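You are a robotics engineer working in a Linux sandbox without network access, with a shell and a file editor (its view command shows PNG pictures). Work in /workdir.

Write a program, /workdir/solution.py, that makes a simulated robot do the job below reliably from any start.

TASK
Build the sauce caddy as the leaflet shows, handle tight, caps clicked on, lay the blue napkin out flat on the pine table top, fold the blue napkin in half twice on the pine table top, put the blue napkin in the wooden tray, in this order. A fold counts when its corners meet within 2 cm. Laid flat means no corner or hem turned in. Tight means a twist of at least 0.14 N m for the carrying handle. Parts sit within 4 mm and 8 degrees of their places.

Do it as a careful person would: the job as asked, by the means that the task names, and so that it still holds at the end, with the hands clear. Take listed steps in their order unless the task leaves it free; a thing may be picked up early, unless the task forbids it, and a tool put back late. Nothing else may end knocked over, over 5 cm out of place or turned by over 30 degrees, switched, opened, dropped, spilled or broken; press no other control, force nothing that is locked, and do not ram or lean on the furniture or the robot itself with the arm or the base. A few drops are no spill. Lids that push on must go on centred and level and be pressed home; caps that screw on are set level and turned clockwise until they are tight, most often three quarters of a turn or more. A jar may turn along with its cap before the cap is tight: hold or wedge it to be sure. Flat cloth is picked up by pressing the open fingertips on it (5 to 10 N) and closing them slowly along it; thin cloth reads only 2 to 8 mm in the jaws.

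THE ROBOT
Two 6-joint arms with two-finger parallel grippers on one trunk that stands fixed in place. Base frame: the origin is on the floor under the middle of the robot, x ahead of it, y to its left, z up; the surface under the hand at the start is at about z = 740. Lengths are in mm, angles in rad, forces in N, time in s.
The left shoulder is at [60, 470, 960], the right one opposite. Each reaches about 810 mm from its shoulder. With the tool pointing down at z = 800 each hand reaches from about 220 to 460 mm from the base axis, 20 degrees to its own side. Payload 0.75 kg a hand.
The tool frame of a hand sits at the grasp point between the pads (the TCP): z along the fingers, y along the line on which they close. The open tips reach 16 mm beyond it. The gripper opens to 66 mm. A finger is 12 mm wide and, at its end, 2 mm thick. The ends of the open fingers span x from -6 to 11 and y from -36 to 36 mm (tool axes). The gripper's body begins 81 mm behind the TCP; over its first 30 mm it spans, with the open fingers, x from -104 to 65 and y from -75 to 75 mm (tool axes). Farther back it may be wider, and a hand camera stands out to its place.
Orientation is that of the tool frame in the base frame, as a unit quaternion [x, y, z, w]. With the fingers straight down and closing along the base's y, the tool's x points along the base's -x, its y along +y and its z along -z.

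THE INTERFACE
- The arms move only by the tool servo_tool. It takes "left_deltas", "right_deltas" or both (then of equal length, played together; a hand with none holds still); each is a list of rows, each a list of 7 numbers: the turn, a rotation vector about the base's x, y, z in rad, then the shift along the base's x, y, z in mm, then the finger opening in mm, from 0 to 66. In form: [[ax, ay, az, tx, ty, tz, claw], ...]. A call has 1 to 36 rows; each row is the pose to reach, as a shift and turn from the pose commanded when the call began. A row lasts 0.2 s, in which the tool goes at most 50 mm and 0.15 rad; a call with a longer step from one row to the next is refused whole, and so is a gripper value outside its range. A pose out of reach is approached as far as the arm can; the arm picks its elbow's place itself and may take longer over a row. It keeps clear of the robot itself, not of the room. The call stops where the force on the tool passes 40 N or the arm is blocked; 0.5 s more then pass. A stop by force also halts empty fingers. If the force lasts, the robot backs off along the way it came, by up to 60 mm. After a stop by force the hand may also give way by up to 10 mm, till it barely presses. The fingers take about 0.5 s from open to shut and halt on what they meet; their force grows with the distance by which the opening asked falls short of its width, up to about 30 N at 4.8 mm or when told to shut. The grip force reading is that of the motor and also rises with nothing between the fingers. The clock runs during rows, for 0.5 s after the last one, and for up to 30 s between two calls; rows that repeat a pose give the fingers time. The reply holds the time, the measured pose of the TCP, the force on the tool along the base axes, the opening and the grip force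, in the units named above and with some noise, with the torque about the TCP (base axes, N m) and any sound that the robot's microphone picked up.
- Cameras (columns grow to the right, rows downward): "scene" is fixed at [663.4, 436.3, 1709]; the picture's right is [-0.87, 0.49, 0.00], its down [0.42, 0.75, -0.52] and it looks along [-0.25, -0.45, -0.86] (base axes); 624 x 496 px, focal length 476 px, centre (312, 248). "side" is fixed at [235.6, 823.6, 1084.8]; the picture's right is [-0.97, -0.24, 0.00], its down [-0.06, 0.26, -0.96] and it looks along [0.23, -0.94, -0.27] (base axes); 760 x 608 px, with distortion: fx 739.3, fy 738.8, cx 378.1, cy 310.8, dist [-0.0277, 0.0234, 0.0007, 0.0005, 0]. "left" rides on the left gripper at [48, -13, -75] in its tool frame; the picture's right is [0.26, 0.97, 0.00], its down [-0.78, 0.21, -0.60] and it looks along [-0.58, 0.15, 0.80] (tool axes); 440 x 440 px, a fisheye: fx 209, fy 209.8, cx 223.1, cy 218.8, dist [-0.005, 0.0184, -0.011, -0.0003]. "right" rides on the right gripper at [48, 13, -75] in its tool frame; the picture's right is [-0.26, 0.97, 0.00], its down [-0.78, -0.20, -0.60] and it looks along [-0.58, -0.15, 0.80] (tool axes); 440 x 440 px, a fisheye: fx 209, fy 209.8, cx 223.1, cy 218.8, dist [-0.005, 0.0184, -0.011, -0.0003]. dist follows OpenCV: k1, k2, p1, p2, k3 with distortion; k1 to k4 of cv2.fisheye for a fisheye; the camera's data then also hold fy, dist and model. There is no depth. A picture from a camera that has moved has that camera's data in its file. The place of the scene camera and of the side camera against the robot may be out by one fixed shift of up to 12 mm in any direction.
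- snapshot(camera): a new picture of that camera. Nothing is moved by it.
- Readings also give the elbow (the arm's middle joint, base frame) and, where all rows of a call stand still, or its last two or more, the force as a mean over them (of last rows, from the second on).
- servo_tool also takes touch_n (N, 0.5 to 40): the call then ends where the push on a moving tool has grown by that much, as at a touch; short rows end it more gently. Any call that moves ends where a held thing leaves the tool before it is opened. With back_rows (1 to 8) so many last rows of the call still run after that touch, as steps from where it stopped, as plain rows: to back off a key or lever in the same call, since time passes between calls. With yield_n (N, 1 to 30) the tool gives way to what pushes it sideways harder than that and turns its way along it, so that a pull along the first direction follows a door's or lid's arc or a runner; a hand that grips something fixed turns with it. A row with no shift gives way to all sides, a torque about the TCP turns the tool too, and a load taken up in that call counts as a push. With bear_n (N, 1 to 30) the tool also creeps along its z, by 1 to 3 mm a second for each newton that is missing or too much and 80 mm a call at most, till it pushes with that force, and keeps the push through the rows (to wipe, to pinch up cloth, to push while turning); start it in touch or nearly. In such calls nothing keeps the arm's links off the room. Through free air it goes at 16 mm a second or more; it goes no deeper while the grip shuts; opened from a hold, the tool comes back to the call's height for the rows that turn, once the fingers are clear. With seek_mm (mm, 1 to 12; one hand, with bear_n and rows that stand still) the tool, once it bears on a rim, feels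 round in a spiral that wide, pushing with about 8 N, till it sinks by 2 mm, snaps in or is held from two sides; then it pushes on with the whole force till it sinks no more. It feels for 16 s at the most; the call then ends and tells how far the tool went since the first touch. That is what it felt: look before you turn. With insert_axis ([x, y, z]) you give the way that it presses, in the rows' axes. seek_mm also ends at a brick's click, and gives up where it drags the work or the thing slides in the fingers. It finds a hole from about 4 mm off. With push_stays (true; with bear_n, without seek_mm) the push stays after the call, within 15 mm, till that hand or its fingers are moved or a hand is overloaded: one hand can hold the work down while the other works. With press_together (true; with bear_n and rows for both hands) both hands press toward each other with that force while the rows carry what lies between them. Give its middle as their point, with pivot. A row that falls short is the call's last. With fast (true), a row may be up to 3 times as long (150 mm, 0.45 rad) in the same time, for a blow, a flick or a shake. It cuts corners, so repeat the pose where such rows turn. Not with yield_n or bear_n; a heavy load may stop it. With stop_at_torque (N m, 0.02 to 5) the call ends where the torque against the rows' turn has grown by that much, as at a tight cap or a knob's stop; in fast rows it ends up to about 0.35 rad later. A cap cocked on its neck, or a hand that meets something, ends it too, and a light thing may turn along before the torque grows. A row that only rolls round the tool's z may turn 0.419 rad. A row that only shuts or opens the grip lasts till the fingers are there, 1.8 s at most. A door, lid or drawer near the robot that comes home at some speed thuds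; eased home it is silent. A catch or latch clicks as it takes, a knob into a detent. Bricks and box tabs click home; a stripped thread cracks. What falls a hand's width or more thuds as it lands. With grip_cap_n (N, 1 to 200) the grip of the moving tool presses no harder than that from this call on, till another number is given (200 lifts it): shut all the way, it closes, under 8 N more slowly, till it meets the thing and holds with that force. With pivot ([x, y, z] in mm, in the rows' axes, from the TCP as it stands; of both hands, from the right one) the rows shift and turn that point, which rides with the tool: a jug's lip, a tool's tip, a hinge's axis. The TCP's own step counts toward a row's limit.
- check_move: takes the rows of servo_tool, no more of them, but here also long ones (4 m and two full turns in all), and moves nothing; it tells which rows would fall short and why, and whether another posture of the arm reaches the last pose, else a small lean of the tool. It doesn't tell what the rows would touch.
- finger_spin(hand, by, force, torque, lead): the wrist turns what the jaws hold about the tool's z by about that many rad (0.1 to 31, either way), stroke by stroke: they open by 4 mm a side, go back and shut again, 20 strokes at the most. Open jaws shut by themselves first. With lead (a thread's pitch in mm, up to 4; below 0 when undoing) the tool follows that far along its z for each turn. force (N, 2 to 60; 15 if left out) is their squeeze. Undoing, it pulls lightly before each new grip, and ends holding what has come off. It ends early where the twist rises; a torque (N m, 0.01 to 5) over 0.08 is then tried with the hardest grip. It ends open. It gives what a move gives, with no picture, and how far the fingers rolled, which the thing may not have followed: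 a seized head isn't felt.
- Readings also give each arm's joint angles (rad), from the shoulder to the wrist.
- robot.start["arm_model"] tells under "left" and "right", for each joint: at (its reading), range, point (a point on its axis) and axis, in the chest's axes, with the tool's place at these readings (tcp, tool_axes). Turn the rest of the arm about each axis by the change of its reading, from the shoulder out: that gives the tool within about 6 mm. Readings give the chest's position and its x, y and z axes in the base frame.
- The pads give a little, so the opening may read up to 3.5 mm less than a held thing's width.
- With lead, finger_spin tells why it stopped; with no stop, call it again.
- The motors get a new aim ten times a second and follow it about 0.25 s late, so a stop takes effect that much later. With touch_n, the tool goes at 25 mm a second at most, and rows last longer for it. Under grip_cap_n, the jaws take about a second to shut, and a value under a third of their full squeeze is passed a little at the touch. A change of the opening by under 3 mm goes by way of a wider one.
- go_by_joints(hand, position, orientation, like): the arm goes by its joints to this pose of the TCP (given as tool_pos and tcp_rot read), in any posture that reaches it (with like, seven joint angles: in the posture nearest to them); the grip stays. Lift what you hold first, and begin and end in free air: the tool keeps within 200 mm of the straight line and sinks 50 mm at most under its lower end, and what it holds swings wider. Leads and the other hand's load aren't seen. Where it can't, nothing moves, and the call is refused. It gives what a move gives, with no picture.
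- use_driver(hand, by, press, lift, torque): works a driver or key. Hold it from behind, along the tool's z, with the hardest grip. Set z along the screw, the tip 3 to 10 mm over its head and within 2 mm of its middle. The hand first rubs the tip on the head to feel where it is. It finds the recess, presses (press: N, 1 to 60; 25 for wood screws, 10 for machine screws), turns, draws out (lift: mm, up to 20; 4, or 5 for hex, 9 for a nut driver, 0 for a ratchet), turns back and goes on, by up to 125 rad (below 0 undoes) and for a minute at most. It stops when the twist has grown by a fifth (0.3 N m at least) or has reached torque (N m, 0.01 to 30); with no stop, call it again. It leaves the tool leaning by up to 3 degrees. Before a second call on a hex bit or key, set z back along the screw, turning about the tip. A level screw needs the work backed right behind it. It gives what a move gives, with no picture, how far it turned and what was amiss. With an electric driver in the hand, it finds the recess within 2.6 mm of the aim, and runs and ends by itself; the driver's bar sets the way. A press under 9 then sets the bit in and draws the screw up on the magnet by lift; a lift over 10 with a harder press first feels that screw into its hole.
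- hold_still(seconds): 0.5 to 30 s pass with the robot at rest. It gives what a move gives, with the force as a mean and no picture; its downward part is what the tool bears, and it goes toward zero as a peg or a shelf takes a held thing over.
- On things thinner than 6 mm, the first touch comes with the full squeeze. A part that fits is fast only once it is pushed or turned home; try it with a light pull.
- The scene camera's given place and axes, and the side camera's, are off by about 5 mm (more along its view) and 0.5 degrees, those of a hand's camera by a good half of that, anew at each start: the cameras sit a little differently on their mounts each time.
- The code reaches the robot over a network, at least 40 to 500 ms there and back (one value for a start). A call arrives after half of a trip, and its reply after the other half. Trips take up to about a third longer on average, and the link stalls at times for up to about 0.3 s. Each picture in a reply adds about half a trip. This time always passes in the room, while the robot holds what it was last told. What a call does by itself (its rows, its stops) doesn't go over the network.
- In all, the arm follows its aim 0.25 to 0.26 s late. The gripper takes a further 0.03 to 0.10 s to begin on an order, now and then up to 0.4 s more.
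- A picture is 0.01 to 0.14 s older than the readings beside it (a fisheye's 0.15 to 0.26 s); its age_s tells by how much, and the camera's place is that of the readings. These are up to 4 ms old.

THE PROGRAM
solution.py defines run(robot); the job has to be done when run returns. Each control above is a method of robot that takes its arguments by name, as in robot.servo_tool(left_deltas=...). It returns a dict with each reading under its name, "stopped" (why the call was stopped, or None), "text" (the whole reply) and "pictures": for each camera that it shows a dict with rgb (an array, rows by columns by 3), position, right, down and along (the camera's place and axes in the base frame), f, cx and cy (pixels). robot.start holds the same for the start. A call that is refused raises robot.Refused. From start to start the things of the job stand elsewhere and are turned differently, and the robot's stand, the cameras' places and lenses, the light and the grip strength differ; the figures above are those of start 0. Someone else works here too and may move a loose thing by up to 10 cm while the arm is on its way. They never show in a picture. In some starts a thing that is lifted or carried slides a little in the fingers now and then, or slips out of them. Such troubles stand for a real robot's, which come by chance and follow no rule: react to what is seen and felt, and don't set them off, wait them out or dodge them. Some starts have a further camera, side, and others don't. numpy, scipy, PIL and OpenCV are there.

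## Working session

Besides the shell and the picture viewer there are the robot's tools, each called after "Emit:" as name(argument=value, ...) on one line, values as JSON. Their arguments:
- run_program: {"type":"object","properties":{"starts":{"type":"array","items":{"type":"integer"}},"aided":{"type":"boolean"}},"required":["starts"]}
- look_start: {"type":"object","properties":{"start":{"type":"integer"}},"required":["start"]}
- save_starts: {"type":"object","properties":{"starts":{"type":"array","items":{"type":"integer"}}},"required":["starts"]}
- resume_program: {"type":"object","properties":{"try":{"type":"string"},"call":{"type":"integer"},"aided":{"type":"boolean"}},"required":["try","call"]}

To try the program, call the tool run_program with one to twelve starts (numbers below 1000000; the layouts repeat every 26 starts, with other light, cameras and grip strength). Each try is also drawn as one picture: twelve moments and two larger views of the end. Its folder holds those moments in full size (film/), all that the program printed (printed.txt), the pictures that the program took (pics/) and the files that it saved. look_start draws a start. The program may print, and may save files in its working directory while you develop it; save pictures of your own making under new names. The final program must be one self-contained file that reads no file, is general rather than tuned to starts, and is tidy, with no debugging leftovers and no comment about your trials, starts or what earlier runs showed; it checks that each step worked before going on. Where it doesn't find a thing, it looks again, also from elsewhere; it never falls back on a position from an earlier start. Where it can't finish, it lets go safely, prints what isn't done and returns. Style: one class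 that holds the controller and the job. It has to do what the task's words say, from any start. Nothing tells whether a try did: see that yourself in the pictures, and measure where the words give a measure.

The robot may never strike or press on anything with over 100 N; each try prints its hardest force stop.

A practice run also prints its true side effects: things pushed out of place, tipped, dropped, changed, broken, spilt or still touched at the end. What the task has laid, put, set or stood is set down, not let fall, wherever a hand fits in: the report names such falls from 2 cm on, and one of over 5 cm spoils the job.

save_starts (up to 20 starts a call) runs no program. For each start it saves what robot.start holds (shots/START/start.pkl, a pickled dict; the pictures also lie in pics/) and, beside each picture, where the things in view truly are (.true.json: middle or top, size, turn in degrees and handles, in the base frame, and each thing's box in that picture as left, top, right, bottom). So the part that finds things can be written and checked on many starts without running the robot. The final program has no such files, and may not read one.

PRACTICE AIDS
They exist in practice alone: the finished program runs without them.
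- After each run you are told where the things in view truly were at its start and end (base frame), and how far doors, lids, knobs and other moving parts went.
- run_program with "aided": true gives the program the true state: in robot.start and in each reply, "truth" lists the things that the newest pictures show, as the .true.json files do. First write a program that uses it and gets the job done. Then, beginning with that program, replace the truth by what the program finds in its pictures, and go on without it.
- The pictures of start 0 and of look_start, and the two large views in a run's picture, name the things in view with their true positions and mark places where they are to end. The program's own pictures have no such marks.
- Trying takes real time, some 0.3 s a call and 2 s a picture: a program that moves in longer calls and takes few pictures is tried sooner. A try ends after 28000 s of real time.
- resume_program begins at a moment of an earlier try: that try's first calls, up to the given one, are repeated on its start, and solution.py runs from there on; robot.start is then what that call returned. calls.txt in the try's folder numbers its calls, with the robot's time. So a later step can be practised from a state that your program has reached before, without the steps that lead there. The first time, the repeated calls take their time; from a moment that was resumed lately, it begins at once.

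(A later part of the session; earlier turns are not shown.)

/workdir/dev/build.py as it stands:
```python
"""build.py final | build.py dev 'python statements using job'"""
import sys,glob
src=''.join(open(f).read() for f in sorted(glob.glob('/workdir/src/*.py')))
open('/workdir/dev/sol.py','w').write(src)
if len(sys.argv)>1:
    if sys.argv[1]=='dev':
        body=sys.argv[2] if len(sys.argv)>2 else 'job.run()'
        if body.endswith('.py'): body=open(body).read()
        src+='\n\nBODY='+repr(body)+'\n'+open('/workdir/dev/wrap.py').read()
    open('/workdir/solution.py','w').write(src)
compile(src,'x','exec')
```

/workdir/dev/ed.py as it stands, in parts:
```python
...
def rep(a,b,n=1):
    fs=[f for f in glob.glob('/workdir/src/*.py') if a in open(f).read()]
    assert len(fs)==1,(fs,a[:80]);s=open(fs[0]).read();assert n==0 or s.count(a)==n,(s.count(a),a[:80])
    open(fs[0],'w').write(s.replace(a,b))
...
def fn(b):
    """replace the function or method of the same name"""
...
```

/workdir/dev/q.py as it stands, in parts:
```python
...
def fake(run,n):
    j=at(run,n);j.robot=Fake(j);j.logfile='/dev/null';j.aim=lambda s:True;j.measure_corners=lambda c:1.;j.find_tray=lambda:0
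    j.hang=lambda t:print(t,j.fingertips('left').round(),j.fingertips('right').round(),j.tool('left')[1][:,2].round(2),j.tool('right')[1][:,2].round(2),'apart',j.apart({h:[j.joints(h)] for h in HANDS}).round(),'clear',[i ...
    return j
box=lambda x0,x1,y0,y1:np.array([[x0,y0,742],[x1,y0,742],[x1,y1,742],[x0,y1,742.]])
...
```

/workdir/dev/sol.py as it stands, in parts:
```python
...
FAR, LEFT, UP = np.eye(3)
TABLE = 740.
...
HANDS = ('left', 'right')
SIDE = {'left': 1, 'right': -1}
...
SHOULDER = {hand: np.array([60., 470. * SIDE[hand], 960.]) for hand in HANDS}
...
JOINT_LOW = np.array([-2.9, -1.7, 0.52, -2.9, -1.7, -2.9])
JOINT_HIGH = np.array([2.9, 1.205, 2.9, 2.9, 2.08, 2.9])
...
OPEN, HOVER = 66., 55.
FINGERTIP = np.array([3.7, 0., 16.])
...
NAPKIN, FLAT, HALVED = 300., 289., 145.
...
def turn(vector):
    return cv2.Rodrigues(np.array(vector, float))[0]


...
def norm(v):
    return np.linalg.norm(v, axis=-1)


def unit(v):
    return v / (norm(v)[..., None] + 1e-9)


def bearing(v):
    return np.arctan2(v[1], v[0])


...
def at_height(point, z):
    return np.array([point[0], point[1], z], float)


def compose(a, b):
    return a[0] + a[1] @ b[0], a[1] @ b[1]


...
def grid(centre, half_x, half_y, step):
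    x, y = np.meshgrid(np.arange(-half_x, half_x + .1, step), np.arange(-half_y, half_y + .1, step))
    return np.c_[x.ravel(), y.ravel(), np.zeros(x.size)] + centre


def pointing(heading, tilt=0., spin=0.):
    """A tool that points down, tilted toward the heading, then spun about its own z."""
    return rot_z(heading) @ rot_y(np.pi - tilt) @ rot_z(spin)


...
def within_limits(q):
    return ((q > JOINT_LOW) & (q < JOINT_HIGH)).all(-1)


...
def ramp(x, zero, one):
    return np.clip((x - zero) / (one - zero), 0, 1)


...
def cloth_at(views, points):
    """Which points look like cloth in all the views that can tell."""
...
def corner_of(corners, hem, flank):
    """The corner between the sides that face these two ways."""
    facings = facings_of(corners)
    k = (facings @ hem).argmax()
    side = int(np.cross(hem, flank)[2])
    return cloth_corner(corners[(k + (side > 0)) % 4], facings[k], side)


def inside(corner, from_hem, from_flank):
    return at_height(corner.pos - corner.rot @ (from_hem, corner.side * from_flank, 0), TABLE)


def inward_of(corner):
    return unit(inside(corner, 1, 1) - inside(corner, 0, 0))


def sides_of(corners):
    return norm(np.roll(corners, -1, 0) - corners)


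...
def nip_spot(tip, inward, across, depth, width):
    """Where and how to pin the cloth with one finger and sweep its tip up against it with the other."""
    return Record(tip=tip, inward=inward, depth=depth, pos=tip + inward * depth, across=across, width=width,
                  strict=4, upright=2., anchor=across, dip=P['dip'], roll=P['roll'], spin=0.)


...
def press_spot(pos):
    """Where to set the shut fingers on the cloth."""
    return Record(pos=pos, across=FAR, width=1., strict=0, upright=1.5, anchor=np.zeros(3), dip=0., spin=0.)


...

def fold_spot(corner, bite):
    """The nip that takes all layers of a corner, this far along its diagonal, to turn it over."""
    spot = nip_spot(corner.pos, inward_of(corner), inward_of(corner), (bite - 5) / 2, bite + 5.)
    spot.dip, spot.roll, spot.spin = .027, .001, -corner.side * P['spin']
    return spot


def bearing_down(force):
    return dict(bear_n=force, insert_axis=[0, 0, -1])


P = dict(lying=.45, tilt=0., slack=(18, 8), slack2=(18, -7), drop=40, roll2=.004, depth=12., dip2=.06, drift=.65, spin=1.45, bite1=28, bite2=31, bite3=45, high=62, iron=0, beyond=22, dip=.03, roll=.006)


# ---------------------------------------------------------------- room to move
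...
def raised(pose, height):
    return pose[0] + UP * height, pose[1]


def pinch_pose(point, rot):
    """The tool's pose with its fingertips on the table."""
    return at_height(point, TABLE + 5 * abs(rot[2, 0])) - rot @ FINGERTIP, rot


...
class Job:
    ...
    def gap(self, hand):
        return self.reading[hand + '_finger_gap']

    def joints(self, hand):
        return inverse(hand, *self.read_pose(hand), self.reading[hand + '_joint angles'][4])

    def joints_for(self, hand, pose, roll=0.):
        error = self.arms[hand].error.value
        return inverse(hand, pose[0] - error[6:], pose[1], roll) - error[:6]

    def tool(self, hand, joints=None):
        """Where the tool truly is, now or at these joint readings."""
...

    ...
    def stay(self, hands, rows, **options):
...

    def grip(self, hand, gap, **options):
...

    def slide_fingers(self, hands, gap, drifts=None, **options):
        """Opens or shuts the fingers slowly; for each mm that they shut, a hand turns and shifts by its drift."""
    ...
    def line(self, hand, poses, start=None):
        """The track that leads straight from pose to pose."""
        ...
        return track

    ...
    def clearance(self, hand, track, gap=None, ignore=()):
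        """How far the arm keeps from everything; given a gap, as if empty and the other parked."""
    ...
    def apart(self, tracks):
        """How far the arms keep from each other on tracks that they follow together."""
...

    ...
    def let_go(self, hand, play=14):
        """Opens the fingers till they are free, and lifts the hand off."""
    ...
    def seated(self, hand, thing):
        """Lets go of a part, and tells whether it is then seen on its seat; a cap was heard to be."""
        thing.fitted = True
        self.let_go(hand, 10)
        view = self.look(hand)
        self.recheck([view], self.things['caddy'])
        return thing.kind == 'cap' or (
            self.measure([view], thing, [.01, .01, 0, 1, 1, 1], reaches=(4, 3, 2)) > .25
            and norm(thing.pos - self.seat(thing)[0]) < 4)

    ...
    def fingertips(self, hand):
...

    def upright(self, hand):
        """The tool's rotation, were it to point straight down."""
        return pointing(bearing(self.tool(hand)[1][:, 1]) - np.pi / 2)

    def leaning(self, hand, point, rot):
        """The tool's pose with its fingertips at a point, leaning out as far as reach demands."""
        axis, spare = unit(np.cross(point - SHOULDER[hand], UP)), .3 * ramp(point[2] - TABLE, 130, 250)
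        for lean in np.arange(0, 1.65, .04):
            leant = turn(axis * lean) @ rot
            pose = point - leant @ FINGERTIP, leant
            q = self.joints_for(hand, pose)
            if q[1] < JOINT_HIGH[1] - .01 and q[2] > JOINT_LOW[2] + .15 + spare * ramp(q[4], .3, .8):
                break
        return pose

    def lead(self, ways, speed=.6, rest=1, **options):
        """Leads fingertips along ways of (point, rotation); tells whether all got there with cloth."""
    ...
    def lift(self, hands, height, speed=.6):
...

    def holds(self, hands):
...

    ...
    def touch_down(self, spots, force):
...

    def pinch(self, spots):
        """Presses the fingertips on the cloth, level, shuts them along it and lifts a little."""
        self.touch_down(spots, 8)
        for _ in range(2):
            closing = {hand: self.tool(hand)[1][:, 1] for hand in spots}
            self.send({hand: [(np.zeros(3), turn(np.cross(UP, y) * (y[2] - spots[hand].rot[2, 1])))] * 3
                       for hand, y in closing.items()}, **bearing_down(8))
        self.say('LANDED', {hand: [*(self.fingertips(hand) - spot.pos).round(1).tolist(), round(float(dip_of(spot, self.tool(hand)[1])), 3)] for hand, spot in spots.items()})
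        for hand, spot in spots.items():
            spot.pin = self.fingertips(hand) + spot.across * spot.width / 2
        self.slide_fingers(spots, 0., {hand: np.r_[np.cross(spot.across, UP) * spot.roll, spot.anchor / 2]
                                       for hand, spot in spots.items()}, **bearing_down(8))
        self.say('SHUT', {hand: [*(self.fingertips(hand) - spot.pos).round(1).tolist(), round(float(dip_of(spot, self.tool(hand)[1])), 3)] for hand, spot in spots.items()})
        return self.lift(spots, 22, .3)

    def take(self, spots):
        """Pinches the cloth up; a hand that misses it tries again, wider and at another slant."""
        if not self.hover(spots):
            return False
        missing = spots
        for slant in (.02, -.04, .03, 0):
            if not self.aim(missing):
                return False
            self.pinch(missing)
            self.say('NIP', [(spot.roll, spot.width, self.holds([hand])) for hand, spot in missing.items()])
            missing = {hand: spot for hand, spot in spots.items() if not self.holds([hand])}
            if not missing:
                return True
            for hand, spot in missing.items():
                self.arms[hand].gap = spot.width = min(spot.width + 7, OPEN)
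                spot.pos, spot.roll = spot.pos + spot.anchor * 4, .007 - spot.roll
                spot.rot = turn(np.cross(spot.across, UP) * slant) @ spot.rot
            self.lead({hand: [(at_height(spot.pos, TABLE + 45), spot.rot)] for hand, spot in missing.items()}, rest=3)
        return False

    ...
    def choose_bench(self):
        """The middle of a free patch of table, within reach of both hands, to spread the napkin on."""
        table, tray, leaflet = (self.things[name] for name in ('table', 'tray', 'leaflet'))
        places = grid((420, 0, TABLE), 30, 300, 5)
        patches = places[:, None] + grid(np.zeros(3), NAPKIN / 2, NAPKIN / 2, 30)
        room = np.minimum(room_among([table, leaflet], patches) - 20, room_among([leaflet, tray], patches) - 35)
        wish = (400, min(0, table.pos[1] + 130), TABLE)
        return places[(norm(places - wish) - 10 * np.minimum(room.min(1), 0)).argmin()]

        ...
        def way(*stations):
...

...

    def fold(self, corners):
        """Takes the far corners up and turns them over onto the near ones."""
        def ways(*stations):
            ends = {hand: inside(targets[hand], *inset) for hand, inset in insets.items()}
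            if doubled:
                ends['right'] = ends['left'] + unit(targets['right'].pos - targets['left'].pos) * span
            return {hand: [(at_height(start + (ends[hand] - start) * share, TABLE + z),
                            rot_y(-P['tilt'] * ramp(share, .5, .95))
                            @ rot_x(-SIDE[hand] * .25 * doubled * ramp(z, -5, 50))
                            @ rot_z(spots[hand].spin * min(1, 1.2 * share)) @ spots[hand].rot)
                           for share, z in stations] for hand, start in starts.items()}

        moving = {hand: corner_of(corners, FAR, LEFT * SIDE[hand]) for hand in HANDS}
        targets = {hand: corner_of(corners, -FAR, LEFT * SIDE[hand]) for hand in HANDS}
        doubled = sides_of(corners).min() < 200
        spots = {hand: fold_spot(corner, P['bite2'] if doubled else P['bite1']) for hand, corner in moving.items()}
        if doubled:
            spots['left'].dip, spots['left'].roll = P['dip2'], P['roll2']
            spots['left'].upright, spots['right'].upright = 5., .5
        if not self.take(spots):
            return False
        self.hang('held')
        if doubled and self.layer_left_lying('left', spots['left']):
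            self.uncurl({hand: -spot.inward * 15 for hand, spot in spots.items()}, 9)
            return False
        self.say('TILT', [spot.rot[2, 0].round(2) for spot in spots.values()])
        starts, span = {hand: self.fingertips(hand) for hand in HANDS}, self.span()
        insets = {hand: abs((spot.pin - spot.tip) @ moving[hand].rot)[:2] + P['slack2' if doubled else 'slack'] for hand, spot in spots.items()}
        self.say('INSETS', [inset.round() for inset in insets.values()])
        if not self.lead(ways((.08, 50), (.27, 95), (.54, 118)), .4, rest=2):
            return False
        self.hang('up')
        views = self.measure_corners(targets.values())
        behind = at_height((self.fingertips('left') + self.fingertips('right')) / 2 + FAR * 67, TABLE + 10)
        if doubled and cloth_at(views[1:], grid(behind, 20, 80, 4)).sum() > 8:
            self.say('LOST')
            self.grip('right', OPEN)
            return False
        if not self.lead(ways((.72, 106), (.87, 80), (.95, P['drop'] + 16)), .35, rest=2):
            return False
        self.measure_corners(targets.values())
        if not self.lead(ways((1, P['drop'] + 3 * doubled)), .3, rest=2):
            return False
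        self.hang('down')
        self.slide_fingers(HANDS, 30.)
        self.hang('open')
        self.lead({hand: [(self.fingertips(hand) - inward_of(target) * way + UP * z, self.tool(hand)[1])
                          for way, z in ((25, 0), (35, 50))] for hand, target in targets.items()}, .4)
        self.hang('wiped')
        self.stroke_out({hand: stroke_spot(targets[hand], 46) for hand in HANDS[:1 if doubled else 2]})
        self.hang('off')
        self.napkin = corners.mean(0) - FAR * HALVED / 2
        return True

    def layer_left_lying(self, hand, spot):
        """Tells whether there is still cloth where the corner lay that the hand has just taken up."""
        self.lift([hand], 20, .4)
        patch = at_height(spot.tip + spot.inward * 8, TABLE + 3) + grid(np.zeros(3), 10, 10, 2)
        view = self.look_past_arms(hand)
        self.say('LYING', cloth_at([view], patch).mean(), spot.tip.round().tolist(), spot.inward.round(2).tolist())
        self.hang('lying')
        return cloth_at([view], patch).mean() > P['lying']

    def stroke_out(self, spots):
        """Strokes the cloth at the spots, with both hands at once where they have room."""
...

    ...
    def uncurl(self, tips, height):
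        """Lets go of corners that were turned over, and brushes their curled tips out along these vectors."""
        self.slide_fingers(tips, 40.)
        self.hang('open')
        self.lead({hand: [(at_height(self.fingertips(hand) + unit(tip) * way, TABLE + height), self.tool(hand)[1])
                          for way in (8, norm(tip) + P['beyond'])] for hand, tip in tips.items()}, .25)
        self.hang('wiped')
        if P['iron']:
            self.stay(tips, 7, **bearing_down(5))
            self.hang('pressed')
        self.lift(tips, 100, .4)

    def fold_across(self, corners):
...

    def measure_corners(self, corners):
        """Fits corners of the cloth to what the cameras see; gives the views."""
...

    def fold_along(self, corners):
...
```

```bash
cd /workdir/dev; cat q.py; sed -n 75,199p ../src/10_geometry.py | grep -A8 -E "^def (pointing|within_limits|between|ramp|turn)\b"; grep -h TILT ../runs/094*/log.txt | cut -c1-80 | head -30; grep -h "= choose_bench" ../runs/094*/log.txt | cut -d' ' -f3-7| sort | uniq -c | sort -rn | head -14; cat traced.txt; cat ed.py; cat cx.py
```

```text
from replay import *
# dry run of the new steps with a kinematic fake robot
class Fake:
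    class Refused(Exception):pass
    def __init__(s,j):s.j=j;s.n=0;s.pic={}
    def servo_tool(s,**k):
        r={'text':'','stopped':None,'t':s.j.reading['t']+1};s.n+=1
        for h in HANDS:
            if h+'_deltas' in k:
                row=np.array(k[h+'_deltas'][-1]);p,R=s.j.read_pose(h);p=p+row[3:6];R=turn(row[:3])@R
                if k.get('insert_axis')==[0,0,-1]:p[2]-=s.j.fingertips(h)[2]+row[5]-741
                q=inverse(h,p,R,s.j.joints(h)[3])
                if not within_limits(q):print('LIMIT',h,q.round(2),p.round())
                r.update({h+'_tool_pos':p,h+'_tcp_rot':Rotation.from_matrix(R).as_quat(),h+'_finger_gap':max(row[6],2.),h+'_joint angles':[q[0],q[1],0,*q[2:]],h+'_moment':[0,0,0]})
        return r
def fake(run,n):
    j=at(run,n);j.robot=Fake(j);j.logfile='/dev/null';j.aim=lambda s:True;j.measure_corners=lambda c:1.;j.find_tray=lambda:0
    j.hang=lambda t:print(t,j.fingertips('left').round(),j.fingertips('right').round(),j.tool('left')[1][:,2].round(2),j.tool('right')[1][:,2].round(2),'apart',j.apart({h:[j.joints(h)] for h in HANDS}).round(),'clear',[int(j.clearance(h,[j.joints(h)],5.)[0]) for h in HANDS],[j.joints(h)[3:] for h in HANDS])
    return j
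box=lambda x0,x1,y0,y1:np.array([[x0,y0,742],[x1,y0,742],[x1,y1,742],[x0,y1,742.]])
if __name__=='__main__':
    j=fake('079_start8',168);print(j.fold_across(box(275,565,-165,125)))
    j=fake('079_start8',220);j.swivel(box(300,445,-220,70));j=fake('079_start8',233);print(j.fold_along(box(275,565,-92,52)))
    for p in ((380,-355),(613,-305),(500,-500),(377,-480)):
        j=fake('079_start8',262);j.things['tray'].pos=np.array([*p,740.]);print(j.carry_to_tray(box(345,480,-85,60)))
def turn(vector):
    return cv2.Rodrigues(np.array(vector, float))[0]


def turn_vector(rot):
    return Rotation.from_matrix(rot).as_rotvec()


def norm(v):
--
def pointing(heading, tilt=0., spin=0.):
    """A tool that points down, tilted toward the heading, then spun about its own z."""
    return rot_z(heading) @ rot_y(np.pi - tilt) @ rot_z(spin)


def aimed(direction, heading):
    """A tool that points along the direction, with its camera looking toward the heading."""
    z = unit(direction)
    y = unit(np.cross(rot_z(heading)[:, 0], z))
--
def within_limits(q):
    return ((q > JOINT_LOW) & (q < JOINT_HIGH)).all(-1)


def between(a, b, count):
    """Evenly spaced poses after a, up to b."""
    swing = turn_vector(b[1] @ a[1].T)
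    return [(a[0] + (b[0] - a[0]) * t, turn(swing * t) @ a[1])
            for t in np.arange(1, count + 1) / count]


414 t836 TILT [np.float64(-0.3), np.float64(-0.0)]
474 t941 TILT [np.float64(-0.15), np.float64(-0.64)]
465 t973 TILT [np.float64(-0.0), np.float64(-0.3)]
525 t1079 TILT [np.float64(-0.0), np.float64(-0.64)]
653 t1360 TILT [np.float64(-0.15), np.float64(-0.15)]
425 t866 TILT [np.float64(-0.48), np.float64(-0.0)]
506 t1006 TILT [np.float64(-0.15), np.float64(-0.64)]
403 t837 TILT [np.float64(-0.15), np.float64(-0.0)]
487 t982 TILT [np.float64(-0.15), np.float64(-0.64)]
626 t1267 TILT [np.float64(-0.3), np.float64(-0.0)]
478 t960 TILT [np.float64(-0.15), np.float64(-0.3)]
538 t1058 TILT [np.float64(-0.15), np.float64(-0.64)]
443 t1015 TILT [np.float64(-0.15), np.float64(-0.15)]
505 t1135 TILT [np.float64(-0.0), np.float64(-0.64)]
375 t781 TILT [np.float64(-0.15), np.float64(-0.3)]
433 t882 TILT [np.float64(-0.15), np.float64(-0.64)]
572 t1182 TILT [np.float64(-0.15), np.float64(-0.0)]
630 t1276 TILT [np.float64(-0.15), np.float64(-0.64)]
396 t889 TILT [np.float64(-0.3), np.float64(-0.15)]
482 t1049 TILT [np.float64(-0.15), np.float64(-0.64)]
404 t970 TILT [np.float64(-0.3), np.float64(-0.15)]
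462 t1091 TILT [np.float64(-0.15), np.float64(-0.64)]
523 t1110 TILT [np.float64(-0.15), np.float64(-0.3)]
route way_up examine pick set_down look_at fit lower locate seated pinch spread trail hover fold take_by_tip give_up_hold make_room free_hands swivel take
 smooth_hem
 mend shake_out
import glob
def rep(a,b,n=1):
    fs=[f for f in glob.glob('/workdir/src/*.py') if a in open(f).read()]
    assert len(fs)==1,(fs,a[:80]);s=open(fs[0]).read();assert n==0 or s.count(a)==n,(s.count(a),a[:80])
    open(fs[0],'w').write(s.replace(a,b))
def span(a,z,b):
    """replace from the start of a up to (not including) z"""
    fs=[f for f in glob.glob('/workdir/src/*.py') if a in open(f).read()]
    assert len(fs)==1,(fs,a[:80]);s=open(fs[0]).read();assert s.count(a)==1,a
    i=s.index(a);k=len(s) if z is None else s.index(z,i+len(a))
    open(fs[0],'w').write(s[:i]+b+s[k:])
def fn(b):
    """replace the function or method of the same name"""
    import re
    m=re.search(r'^( *)def (\w+)\(',b,re.M);ind,name=m.groups();a=f'\n{ind}def {name}('
    fs=[f for f in glob.glob('/workdir/src/*.py') if a in open(f).read()];assert len(fs)==1,(fs,name)
    s=open(fs[0]).read();i=s.index(a)+1
    e=re.search(r'\n\n+(?= {0,%d}\S)|\n*\Z'%len(ind),s[i:])
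    open(fs[0],'w').write(s[:i]+b.strip('\n')+s[i+e.start():])
```

View /workdir/start0/pics/000_scene.png

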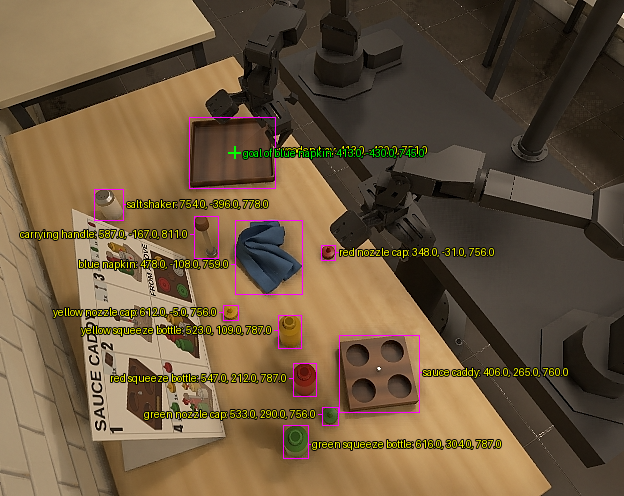

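```bash
cd /workdir/dev; python3 build.py; cat > q4.py <<'E'
from q import *
j=fake('079_start8',220)
for hand,y in (('left',110),('left',40),('right',-110),('right',-180),('right',30)):
  s=SIDE[hand]
  for x in (289,319):
    for tilt in (0,.3,.7):
      o=f'{hand} {x} {y} t{tilt}: '
      for flip in (0,1):
       for az in (.785,1.05):
        inw=np.array([np.cos(az),-s*np.sin(az),0])
        rot=pointing(-s*.785-s*1.45+np.pi*flip,tilt*(1-2*flip));best=None
        for lean in np.arange(1.0,0,-.05):
            R=turn(np.cross(inw,UP)*lean)@rot
            q=j.joints_for(hand,(np.array([x,y,754.])-R@FINGERTIP,R))
            if within_limits(q) and j.clearance(hand,[q],20.)[0]>0:best='%.2f'%lean+str(q[[1,3,4,5]].round(1));break
        o+=f' {best}'
      print(o)
E
python3 q4.py; grep -h "robot itself\|own body\|too near" ../runs/0[5-9]*/log.txt | cut -c1-220 | tail -5; grep -h "> swivel" ../runs/094*/log.txt | cut -c1-150
```

```text
left 289 110 t0:  0.45[ 0.4 -0.8  0.2 -0.4] 0.65[ 0.4 -0.2 -0.2 -1.1] 0.80[ 0.5  0.4 -0.5  1.5] 0.90[ 0.6 -0.1 -0.7  2. ]
left 289 110 t0.3:  0.65[ 0.5 -0.6 -0.4 -0.8] 0.75[ 0.6 -0.8 -0.7 -0.7] 0.90[ 0.6 -0.3 -0.8  1.9] 0.65[ 0.5 -1.  -0.6  2.6]
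left 289 110 t0.7:  0.30[ 0.6  1.3  0.8 -2.9] 0.20[ 0.6  1.2  0.8 -2.7] None None
left 319 110 t0:  0.75[ 0.5  0.4 -0.4 -1.7] 0.95[ 0.6 -0.2 -0.8 -1.1] 0.90[ 0.6  0.3 -0.7  1.6] 0.95[ 0.6 -0.2 -0.8  2. ]
left 319 110 t0.3:  0.90[ 0.6 -0.4 -0.8 -1.2] 0.75[ 0.6 -0.9 -0.7 -0.6] 0.90[ 0.6 -0.4 -0.8  2. ] 0.65[ 0.6 -1.1 -0.6  2.7]
left 319 110 t0.7:  0.30[ 0.6  1.3  0.8 -2.8] 0.20[ 0.7  1.1  0.9 -2.6] None None
left 289 40 t0:  0.45[ 0.6 -0.6  0.3 -0.6] 0.65[ 0.5  0.3 -0.1 -1.4] 0.80[ 0.6  0.8 -0.4  1.3] 0.90[ 0.6  0.  -0.6  1.9]
left 289 40 t0.3:  0.65[ 0.6 -0.5 -0.3 -0.8] 0.90[ 0.7 -0.6 -0.8 -0.8] 0.90[ 0.6 -0.2 -0.7  2. ] 0.70[ 0.6 -0.9 -0.5  2.6]
left 289 40 t0.7:  0.80[ 0.7 -1.  -0.9 -0.7] 0.65[ 0.8 -1.3 -0.9 -0.3] 0.40[0.7 1.5 0.7 0.2] 0.30[0.7 1.4 0.8 0.4]
left 319 40 t0:  0.75[ 0.6  0.8 -0.3 -2. ] 1.00[ 0.7 -0.1 -0.7 -1.2] 0.90[ 0.6  0.5 -0.5  1.4] 0.95[ 0.6 -0.1 -0.6  2. ]
left 319 40 t0.3:  0.95[ 0.7 -0.2 -0.7 -1.2] 0.90[ 0.7 -0.7 -0.8 -0.8] 0.90[ 0.7 -0.3 -0.6  2. ] 0.70[ 0.6 -1.  -0.5  2.7]
left 319 40 t0.7:  0.80[ 0.7 -1.1 -0.8 -0.6] 0.65[ 0.8 -1.4 -0.9 -0.2] 0.70[ 0.7 -1.2 -0.8  2.8] 0.30[0.8 1.3 0.8 0.5]
right 289 -110 t0:  0.45[ 0.4 -0.9  0.2 -0.4] 0.65[ 0.4 -0.2 -0.3 -1.1] 0.80[ 0.5  0.4 -0.5  1.5] 0.90[ 0.6 -0.2 -0.7  2. ]
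right 289 -110 t0.3:  0.65[ 0.5 -0.6 -0.4 -0.8] 0.90[ 0.6 -0.7 -0.9 -0.9] 0.90[ 0.6 -0.3 -0.8  1.9] 0.75[ 0.6 -0.9 -0.7  2.4]
right 289 -110 t0.7:  0.80[ 0.7 -1.1 -1.  -0.8] 0.60[ 0.7 -1.5 -1.  -0.3] None None
right 319 -110 t0:  0.75[ 0.5  0.4 -0.4 -1.7] 1.00[ 0.6 -0.2 -0.9 -1.2] 0.90[ 0.6  0.3 -0.7  1.6] 1.00[ 0.6 -0.3 -0.9  2. ]
right 319 -110 t0.3:  0.95[ 0.6 -0.4 -0.9 -1.2] 0.90[ 0.7 -0.8 -0.9 -0.9] 0.90[ 0.6 -0.5 -0.8  2. ] 0.75[ 0.6 -1.  -0.7  2.5]
right 319 -110 t0.7:  0.70[ 0.7 -1.3 -0.9 -0.5] 0.60[ 0.7 -1.6 -1.  -0.2] 0.05[0.7 0.9 0.9 0.8] None
right 289 -180 t0:  0.45[ 0.3  1.4 -0.1 -2.7] 0.65[ 0.4 -0.4 -0.4 -1. ] 0.80[ 0.5  0.2 -0.7  1.6] 0.90[ 0.5 -0.3 -0.9  2. ]
right 289 -180 t0.3:  0.65[ 0.4 -0.7 -0.6 -0.9] 0.65[ 0.5 -1.1 -0.7 -0.7] 0.70[ 0.5 -0.7 -0.7  2.1] 0.65[ 0.5 -1.1 -0.7  2.5]
right 289 -180 t0.7:  0.20[ 0.5  1.1  0.8 -2.8] 0.20[ 0.6  1.1  0.9 -2.8] 0.40[ 0.6  1.4  0.8 -0.1] 0.30[0.6 1.2 0.9 0.1]
right 319 -180 t0:  0.75[ 0.4  0.1 -0.5 -1.5] 0.80[ 0.5 -0.5 -0.6 -1.1] 0.85[ 0.5  0.  -0.7  1.7] 0.80[ 0.5 -0.5 -0.6  2.1]
right 319 -180 t0.3:  0.75[ 0.5 -0.7 -0.7 -1. ] 0.65[ 0.5 -1.2 -0.7 -0.5] 0.70[ 0.5 -0.8 -0.6  2.2] 0.65[ 0.5 -1.3 -0.7  2.6]
right 319 -180 t0.7:  0.25[ 0.6  1.1  0.8 -2.8] 0.25[ 0.6  1.1  0.9 -2.9] 0.40[ 0.6  1.3  0.8 -0. ] 0.30[0.6 1.2 0.9 0.2]
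right 289 30 t0:  0.45[ 0.7 -0.5  0.5 -0.7] 0.65[ 0.7 -1.   0.1 -0.1] 0.80[ 0.7  1.2 -0.4  0.8] 0.90[ 0.7  0.2 -0.4  1.8]
right 289 30 t0.3:  0.65[ 0.7 -0.7 -0.1 -0.5] 0.90[ 0.8 -0.6 -0.6 -0.8] 0.90[ 0.7 -0.1 -0.5  1.9] 0.90[ 0.8 -0.6 -0.6  2.4]
right 289 30 t0.7:  0.80[ 0.8 -1.  -0.7 -0.5] 0.65[ 0.8 -1.3 -0.8 -0.1] 0.70[ 0.8 -1.2 -0.7  2.8] 0.30[0.8 1.2 0.8 0.6]
right 319 30 t0:  0.75[ 0.7  1.4 -0.3 -2.6] 1.00[ 0.7  0.1 -0.5 -1.3] 0.90[ 0.7  0.8 -0.4  1.1] 1.00[ 0.8  0.  -0.5  1.9]
right 319 30 t0.3:  0.95[ 0.8 -0.2 -0.6 -1.2] 0.90[ 0.8 -0.7 -0.6 -0.7] 0.90[ 0.7 -0.2 -0.5  2. ] 0.90[ 0.8 -0.7 -0.6  2.5]
right 319 30 t0.7:  0.80[ 0.8 -1.1 -0.7 -0.4] 0.65[ 0.9 -1.4 -0.9 -0. ] 0.50[0.8 1.5 0.6 0.3] 0.30[0.9 1.2 0.8 0.7]
445 t886 > swivel ([[414.1, -207.6, 742.0], [416.6, 83.6, 742.0], [277.6, 89.9, 742.0], [274.2, -208.2, 742.0]])
495 t1023 > swivel ([[377.9, -125.9, 742.0], [377.9, 169.4, 742.0], [242.1, 161.1, 742.0], [242.1, -127.3, 742.0]])
479 t958 > swivel ([[407.4, -181.5, 742.0], [447.6, 109.4, 742.0], [305.1, 122.5, 742.0], [269.4, -162.0, 742.0]])
458 t932 > swivel ([[387.5, -156.1, 742.0], [402.8, 138.2, 742.0], [260.3, 142.1, 742.0], [246.8, -149.2, 742.0]])
680 t1360 > swivel ([[373.0, -178.1, 742.0], [417.9, 110.7, 742.0], [282.8, 127.9, 742.0], [231.9, -158.8, 742.0]])
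509 t1009 > swivel ([[283.9, -152.1, 742.0], [421.9, -149.7, 742.0], [418.6, 144.5, 742.0], [279.6, 139.3, 742.0]])
474 t1071 > swivel ([[401.0, -142.5, 742.0], [392.9, 150.6, 742.0], [255.3, 145.1, 742.0], [255.3, -146.2, 742.0]])
405 t831 > swivel ([[270.4, -142.8, 742.0], [412.3, -128.1, 742.0], [386.3, 162.4, 742.0], [245.9, 152.2, 742.0]])
602 t1229 > swivel ([[365.9, -162.3, 742.0], [377.1, 133.9, 742.0], [237.8, 140.7, 742.0], [224.6, -149.4, 742.0]])
452 t993 > swivel ([[394.1, -150.6, 742.0], [403.1, 141.1, 742.0], [258.6, 145.5, 742.0], [246.1, -146.4, 742.0]])
433 t1026 > swivel ([[406.1, -166.8, 742.0], [416.5, 128.5, 742.0], [278.3, 128.5, 742.0], [265.7, -162.8, 742.0]])
```

```bash
cd /workdir/dev; cat > e1.py <<'E'
from ed import *
fn('''
    def fold(self, corners):
        """Takes the far corners up, turns them over and lays them on the near ones."""
        def ways(*stations):
            ends = {hand: inside(targets[hand], *inset) for hand, inset in insets.items()}
            if doubled:
                ends['right'] = ends['left'] + unit(targets['right'].pos - targets['left'].pos) * span
            return {hand: [pose_at(hand, ends[hand] - starts[hand], *station) for station in stations]
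                    for hand in HANDS}

        def pose_at(hand, chord, share, rise):
            point = starts[hand] + chord * share + UP * max(rise * norm(chord) / 2, P['drop'] + 3 * doubled)
            rot = pointing(heading_of(spots[hand].rot) + spots[hand].spin * ramp(share, 0, .7),
                           -np.arcsin(spots[hand].rot[2, 0]) * ramp(share, .5, 0))
            lean = max(leans[hand] * ramp(share, .35, .95), .35 * doubled * ramp(share, 0, .3))
            return point, leant(hand, point, rot, lean)

        moving = {hand: corner_of(corners, FAR, LEFT * SIDE[hand]) for hand in HANDS}
        targets = {hand: corner_of(corners, -FAR, LEFT * SIDE[hand]) for hand in HANDS}
        doubled = sides_of(corners).min() < 200
        spots = {hand: fold_spot(corner, P['bite1']) for hand, corner in moving.items()}
        if doubled:
            spots = {'left': layers_spot(moving['left']), 'right': fold_spot(moving['right'], P['bite2'])}
            spots['right'].upright = .5
        if not self.take(spots):
            return False
        self.hang('held')
        self.say('TILT', [spot.rot[2, 0].round(2) for spot in spots.values()])
        starts = {hand: at_height(self.fingertips(hand), TABLE) for hand in HANDS}
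        span = norm(starts['left'] - starts['right'])
        insets = {hand: abs((spot.pin - spot.tip) @ moving[hand].rot)[:2] + P['slack2' if doubled else 'slack']
                  for hand, spot in spots.items()}
        leans = {hand: self.room_to_lean(hand, inside(targets[hand], *insets[hand]) + UP * P['drop'],
                                         pointing(heading_of(spot.rot) + spot.spin))
                 for hand, spot in spots.items()}
        self.say('INSETS', [inset.round() for inset in insets.values()], 'LEANS', np.round([*leans.values()], 2))
        if not self.lead(ways((.07, .42), (.27, .78), (.5, .93)), .4, rest=2):
            return False
        self.hang('up')
        views = self.measure_corners(targets.values())
        behind = at_height((self.fingertips('left') + self.fingertips('right')) / 2 + FAR * 67, TABLE + 10)
        if doubled and cloth_at(views[1:], grid(behind, 20, 80, 4)).sum() > 8:
            self.say('LOST')
            if P['lost']:
                self.grip('right', OPEN)
                return False
        if not self.lead(ways((.6, .92), (.7, .85), (.8, .72)), .35, rest=2):
            return False
        self.measure_corners(targets.values())
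        if not self.lead(ways((.88, .56), (.95, .34), (1, 0)), .3, rest=2):
            return False
        self.lead(ways((1, 0)), .3)
        self.say('MISS', [(self.fingertips(hand) - way[0][0]).round(1) for hand, way in ways((1, 0)).items()], [self.joints(hand)[3:].round(2) for hand in HANDS])
        self.hang('down')
        self.slip_out()
        self.hang('wiped')
        self.stroke_out({hand: stroke_spot(targets[hand], 52, P['brush'][int(doubled)])
                         for hand in HANDS[:1 if doubled else 2]})
        self.hang('off')
        self.napkin = corners.mean(0) - FAR * HALVED / 2
        return True

    def room_to_lean(self, hand, point, rot):
        """How far the tool can lean back toward its shoulder, with its fingertips at a point."""
        for lean in np.arange(P['lean'], 0, -.04):
            pose = self.leaning(hand, point - FAR * 6, leant(hand, point, rot, lean))
            if self.clearance(hand, [self.joints_for(hand, pose)], 20.)[0] > 2:
                break
        return lean

    def slip_out(self):
        """Raises the upper fingers off the cloth, and draws the lower ones out from under it."""
        upward = {hand: self.tool(hand)[1][:, 1] * np.sign(self.tool(hand)[1][2, 1]) for hand in HANDS}
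        self.slide_fingers(HANDS, 34., {hand: np.r_[0, 0, 0, -.35 * y] for hand, y in upward.items()})
        self.hang('open')
        self.lead({hand: [(self.fingertips(hand) + (x, y * SIDE[hand], z), self.tool(hand)[1])
                          for x, y, z in ((-8, 55, 2), (0, 85, 30))] for hand in HANDS}, .3, rest=0)
        self.lead({hand: [(self.fingertips(hand) + (30, 0, 70), self.upright(hand))] for hand in HANDS})
''')
fn('''
    def upright(self, hand):
        """The tool's rotation, were it to point straight down."""
        rot = self.tool(hand)[1]
        return turn(unit(np.cross(UP, rot[:, 2])) * np.arccos(min(-rot[2, 2], 1))) @ rot
''')
fn('''
    def leaning(self, hand, point, rot):
        """The tool's pose with its fingertips at a point, leaning out as far as reach demands."""
        spare = .3 * ramp(point[2] - TABLE, 130, 250)
        for lean in np.arange(0, 1.65, .04):
            pose = compose((point, leant(hand, point, rot, lean)), (-FINGERTIP, np.eye(3)))
            q = self.joints_for(hand, pose)
            if q[1] < JOINT_HIGH[1] - .01 and q[2] > JOINT_LOW[2] + .15 + spare * ramp(q[4], .3, .8):
                break
        return pose
''')
rep('''def pinch_pose(point, rot):''','''def heading_of(rot):
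    return bearing(rot[:, 1]) - np.pi / 2


def leant(hand, point, rot, lean):
    """The rotation of a tool at a point, leant back toward its shoulder."""
    return turn(unit(np.cross(point - SHOULDER[hand], UP)) * lean) @ rot


def pinch_pose(point, rot):''')
fn('''
def stroke_spot(corner, depth, dip=None):
    """Where to set the shut fingers behind a corner, and how far to open them."""
    spot = press_spot(at_height(corner.pos, TABLE) + inward_of(corner) * depth)
    spot.across, spot.stroke, spot.strict = inward_of(corner), min(depth + 10, OPEN), 4
    spot.dip = dip or -.0007 * depth
    return spot
''')
fn('''
def fold_spot(corner, bite):
    """The nip that takes a corner, this far along its diagonal, to turn it over."""
    spot = nip_spot(corner.pos, inward_of(corner), inward_of(corner), (bite - 6) / 2, bite + 6.)
    spot.dip, spot.roll, spot.spin = .025, .001, -corner.side * P['spin']
    return spot


def layers_spot(corner):
    """The nip that takes two loose corners, one lying on the other."""
    spot = fold_spot(corner, P['bite2'])
    spot.dip, spot.roll, spot.force, spot.upright, spot.layers = P['dip2'], P['roll2'], P['force2'], 5., 2
    return spot
''')
rep("dip=P['dip'], roll=P['roll'], spin=0.)","dip=.03, roll=.006, spin=0., force=8, layers=1)")
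rep("        self.touch_down(spots, 8)\n","        pressing = bearing_down(max(spot.force for spot in spots.values()))\n        self.touch_down(spots, pressing['bear_n'])\n")
rep("**bearing_down(8))","**pressing)",2)
rep("        return self.lift(spots, 22, .3)","        if spots[[*spots][0]].layers > 1: self.hang('shut')\n        return self.lift(spots, 22, .3)")
rep('''            missing = {hand: spot for hand, spot in spots.items() if not self.holds([hand])}
''','''            for hand, spot in missing.items():
                if spot.layers > 1 and self.holds([hand]) and self.layer_left_lying(hand, spot):
                    self.lift([hand], -25, .3)
                    self.uncurl({hand: -spot.inward * 30}, 9)
            missing = {hand: spot for hand, spot in spots.items() if not self.holds([hand])}
''')
rep("spot.pos, spot.roll = spot.pos + spot.anchor * 4, .007 - spot.roll","spot.pos, spot.roll = spot.pos + spot.anchor * 3, .007 - spot.roll if spot.width < 46 else .0015")
rep("turn(np.cross(spot.across, UP) * slant) @ spot.rot","turn(np.cross(spot.across, UP) * slant * 37 / spot.width) @ spot.rot")
rep("        if P['iron']:\n            self.stay(tips, 7, **bearing_down(5))\n            self.hang('pressed')\n","")
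rep("self.say('LYING', cloth_at([view], patch).mean(),","self.say('LYING', cloth_at([view], patch).mean(), cloth_at([view], patch + spot.inward * 12).mean(),")
rep("        self.lift([hand], 20, .4)\n","        self.lift([hand], 22, .4)\n")
span("P = dict(","\n","P = dict(lying=.06, lost=1, lean=.88, slack=(3, 3), slack2=(0, -2), drop=12, dip2=.035, roll2=.0015, force2=8, depth=12., drift=.65, spin=1.45, bite1=44, bite2=46, bite3=45, high=62, beyond=22, brush=(-.04, -.07))")
rep("wish = (400,","wish = (415,")
rep('''        self.let_go(hand, 10)
''','''        self.let_go(hand, max(play for play in (10, 16, 24) if play == 10 or self.clearance(
            hand, self.line(hand, [raised(self.tool(hand), HOVER)]), self.gap(hand) + play, [thing, thing.base]).min() > 4))
''')
E
python3 e1.py; python3 build.py; cat > q3.py <<'E'
from q import *
import sol
sol.cloth_at=lambda *a:np.zeros(1)
def F(n):
    j=fake('079_start8',n);j.measure_corners=lambda c:[0,0,0];j.look_past_arms=lambda n:0;j.say=lambda *a:a[0] in('INSETS','TILT','MISS') and print(*a)
    ap=j.follow
    def f(tr,*a,**k):
        if len(tr)>1:print('      apart',round(min(999,j.apart(tr))),'clear',[int(j.clearance(h,t,30.).min()) for h,t in tr.items()],'q4',[abs(np.array(t)[:,3]).max().round(1) for t in tr.values()])
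        return ap(tr,*a,**k)
    j.follow=f;return j
j=F(220);print(j.fold_across(box(270,560,-165,125)))
j=F(233);print(j.fold_along(box(265,555,-3,142)))
E
python3 q3.py | sed 's/np.float64//g;s/array//g' | cut -c1-200
```

```text
      apart 111 clear [110, 121] q4 [(0.5), (0.5)]
      apart 111 clear [75, 75] q4 [(0.0), (0.0)]
      apart 91 clear [28, 29] q4 [(0.1), (0.1)]
held [527.  91. 765.] [ 535. -132.  778.] [ 0.17 -0.27 -0.95] [ 0.08  0.17 -0.98] apart 91.0 clear [52, 67] [([ 0.13,  0.84, -0.22]), ([ 0.05,  1.06, -0.24])]
TILT [(-0.3), (-0.15)]
INSETS [([36., 36.]), ([33., 33.])] LEANS [0.68 0.6 ]
False
      apart 37 clear [102, 133] q4 [(0.5), (0.5)]
      apart 37 clear [69, 66] q4 [(0.0), (0.1)]
shut [521. 105. 741.] [522.  35. 741.] [ 0.04 -0.2  -0.98] [ 0.43  0.51 -0.75] apart 6.0 clear [30, 17] [([ 0.13,  1.04, -0.24]), ([ 0.05,  0.32, -0.04])]
      apart 6 clear [28, 16] q4 [(0.1), (0.0)]
lying [523. 105. 789.] [522.  34. 763.] [ 0.05 -0.2  -0.98] [ 0.43  0.51 -0.75] apart 17.0 clear [78, 39] [([ 0.13,  1.12, -0.22]), ([ 0.04,  0.35, -0.03])]
held [523. 105. 789.] [522.  34. 763.] [ 0.05 -0.2  -0.98] [ 0.43  0.51 -0.75] apart 17.0 clear [78, 39] [([ 0.13,  1.12, -0.22]), ([ 0.04,  0.35, -0.03])]
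TILT [(-0.15), (-0.64)]
INSETS [([33., 34.]), ([32., 35.])] LEANS [0.6  0.72]
False
```

```bash
cd /workdir/dev; cat > e2.py <<'E'
from ed import *
rep("lean = max(leans[hand] * ramp(share, .35, .95), .35 * doubled * ramp(share, 0, .3))","lean = max(leans[hand] * ramp(share, 0, .95), .4 * doubled * ramp(share, 0, .35))")
rep("fold_spot(moving['right'], P['bite2'])","fold_spot(moving['right'], 31)")
E
python3 e2.py; python3 build.py; python3 q3.py | sed 's/np.float64//g;s/array//g' | cut -c1-200
```

```text
      apart 111 clear [110, 121] q4 [(0.5), (0.5)]
      apart 111 clear [75, 75] q4 [(0.0), (0.0)]
      apart 91 clear [28, 29] q4 [(0.1), (0.1)]
held [527.  91. 765.] [ 535. -132.  778.] [ 0.17 -0.27 -0.95] [ 0.08  0.17 -0.98] apart 91.0 clear [52, 67] [([ 0.13,  0.84, -0.22]), ([ 0.05,  1.06, -0.24])]
TILT [(-0.3), (-0.15)]
INSETS [([36., 36.]), ([33., 33.])] LEANS [0.68 0.6 ]
      apart 28 clear [51, 66] q4 [(0.1), (0.1)]
up [413.  93. 835.] [ 413. -132.  838.] [ 0.26 -0.24 -0.93] [ 0.25  0.19 -0.95] apart 34.0 clear [119, 124] [([-0.09,  0.65, -0.94]), ([-0.13,  0.67, -1.  ])]
      apart 34 clear [84, 91] q4 [(0.1), (0.1)]
      apart 114 clear [8, 8] q4 [(3.1), (3.2)]
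      apart 146 clear [5, 4] q4 [(0.0), (0.0)]
MISS [([ 2.6, -3.6, 10.1]), ([2.5, 3.3, 7.1])] [([ 0.01, -0.24, -1.27]), ([-0.01, -0.2 , -1.34])]
down [309.  85. 762.] [ 305. -129.  759.] [ 0.35 -0.54 -0.76] [ 0.34  0.47 -0.81] apart 144.0 clear [14, 11] [([ 0.01, -0.24, -1.27]), ([-0.01, -0.2 , -1.34])]
open [316.  80. 769.] [ 313. -123.  766.] [ 0.35 -0.54 -0.76] [ 0.34  0.47 -0.81] apart 134.0 clear [24, 21] [([-0.02, -0.2 , -1.25]), ([-0.06, -0.16, -1.31])]
      apart 134 clear [19, 16] q4 [(0.5), (0.7)]
      apart 165 clear [20, 27] q4 [(3.2), (3.2)]
wiped [352. 162. 866.] [ 343. -211.  863.] [ 0.01 -0.01 -1.  ] [-0.   -0.01 -1.  ] apart 159.0 clear [102, 104] [([-0.03,  1.08, -1.41]), ([-0.06,  1.03, -1.49])]
      apart 83 clear [100, 103] q4 [(0.0), (0.1)]
      apart 83 clear [65, 75] q4 [(0.0), (0.1)]
pinned [303.  92. 741.] [ 306. -131.  741.] [-0.03  0.05 -1.  ] [-0.14  0.07 -0.99] apart 82.0 clear [30, 30] [([-0.02,  0.92, -1.36]), ([0.15, 0.81, 1.49])]
      apart 131 clear [20, 29] q4 [(0.0), (0.2)]
off [278. 116. 831.] [ 281. -157.  826.] [-0.02  0.03 -1.  ] [-0.12  0.08 -0.99] apart 130.0 clear [84, 96] [([-0.02,  1.03, -1.34]), ([0.12, 0.94, 1.55])]
True
      apart 38 clear [102, 133] q4 [(0.5), (0.5)]
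      apart 38 clear [69, 66] q4 [(0.0), (0.0)]
shut [521. 105. 741.] [533.  24. 741.] [ 0.04 -0.2  -0.98] [ 0.43  0.5  -0.75] apart 11.0 clear [30, 17] [([ 0.13,  1.04, -0.24]), ([ 0.06,  0.32, -0.07])]
      apart 11 clear [28, 16] q4 [(0.1), (0.1)]
lying [523. 105. 789.] [532.  23. 763.] [ 0.05 -0.2  -0.98] [ 0.43  0.5  -0.75] apart 20.0 clear [78, 39] [([ 0.13,  1.12, -0.22]), ([ 0.05,  0.35, -0.06])]
held [523. 105. 789.] [532.  23. 763.] [ 0.05 -0.2  -0.98] [ 0.43  0.5  -0.75] apart 20.0 clear [78, 39] [([ 0.13,  1.12, -0.22]), ([ 0.05,  0.35, -0.06])]
TILT [(-0.15), (-0.64)]
INSETS [([33., 34.]), ([22., 24.])] LEANS [0.6  0.64]
False
```

```bash
cd /workdir/dev; grep -A22 "^def inverse" ../src/10_geometry.py; grep -A4 "^def ramp" ../src/*.py
```

```text
def inverse(hand, pos, rot, roll=0.):
    """Joint angles for a pose, the forearm's nearest to roll; beyond reach, the stretched arm's."""
    sign = -SIDE[hand]
    wrist = pos - rot[:, 2] * HAND_LENGTH - SHOULDER[hand]
    span = norm(wrist)
    heading, pitch = bearing(wrist), np.arccos(wrist[2] / span)
    excess = UPPER_ARM ** 2 - FOREARM ** 2
    upper = pitch - np.arccos(min(1., (span ** 2 + excess) / (2 * UPPER_ARM * span)))
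    fore = pitch + np.arccos(np.clip((span ** 2 - excess) / (2 * FOREARM * span), -1, 1))
    m = (rot_z(heading) @ rot_y(fore)).T @ rot
    bend = 1 if np.cos(sign * np.arctan2(m[1, 2], m[0, 2]) - roll) > 0 else -1
    return np.array([sign * heading, upper - CRANK, fore - upper + CRANK,
                     sign * bearing(bend * m[:, 2]), bend * np.arccos(np.clip(m[2, 2], -1, 1)),
                     sign * np.arctan2(bend * m[2, 1], -bend * m[2, 0])])


def sag(q):
    """How far the joints give way under the arm's weight."""
    upper, fore = np.sin([q[1] + CRANK, q[1] + q[2]])
    return np.array([0, .019 * upper + .008 * fore, .007 * fore, 0, 0, 0])


def within_limits(q):
../src/20_vision.py:def ramp(x, zero, one):
../src/20_vision.py-    return np.clip((x - zero) / (one - zero), 0, 1)
../src/20_vision.py-
../src/20_vision.py-
../src/20_vision.py-def smoothed(rgb):
```

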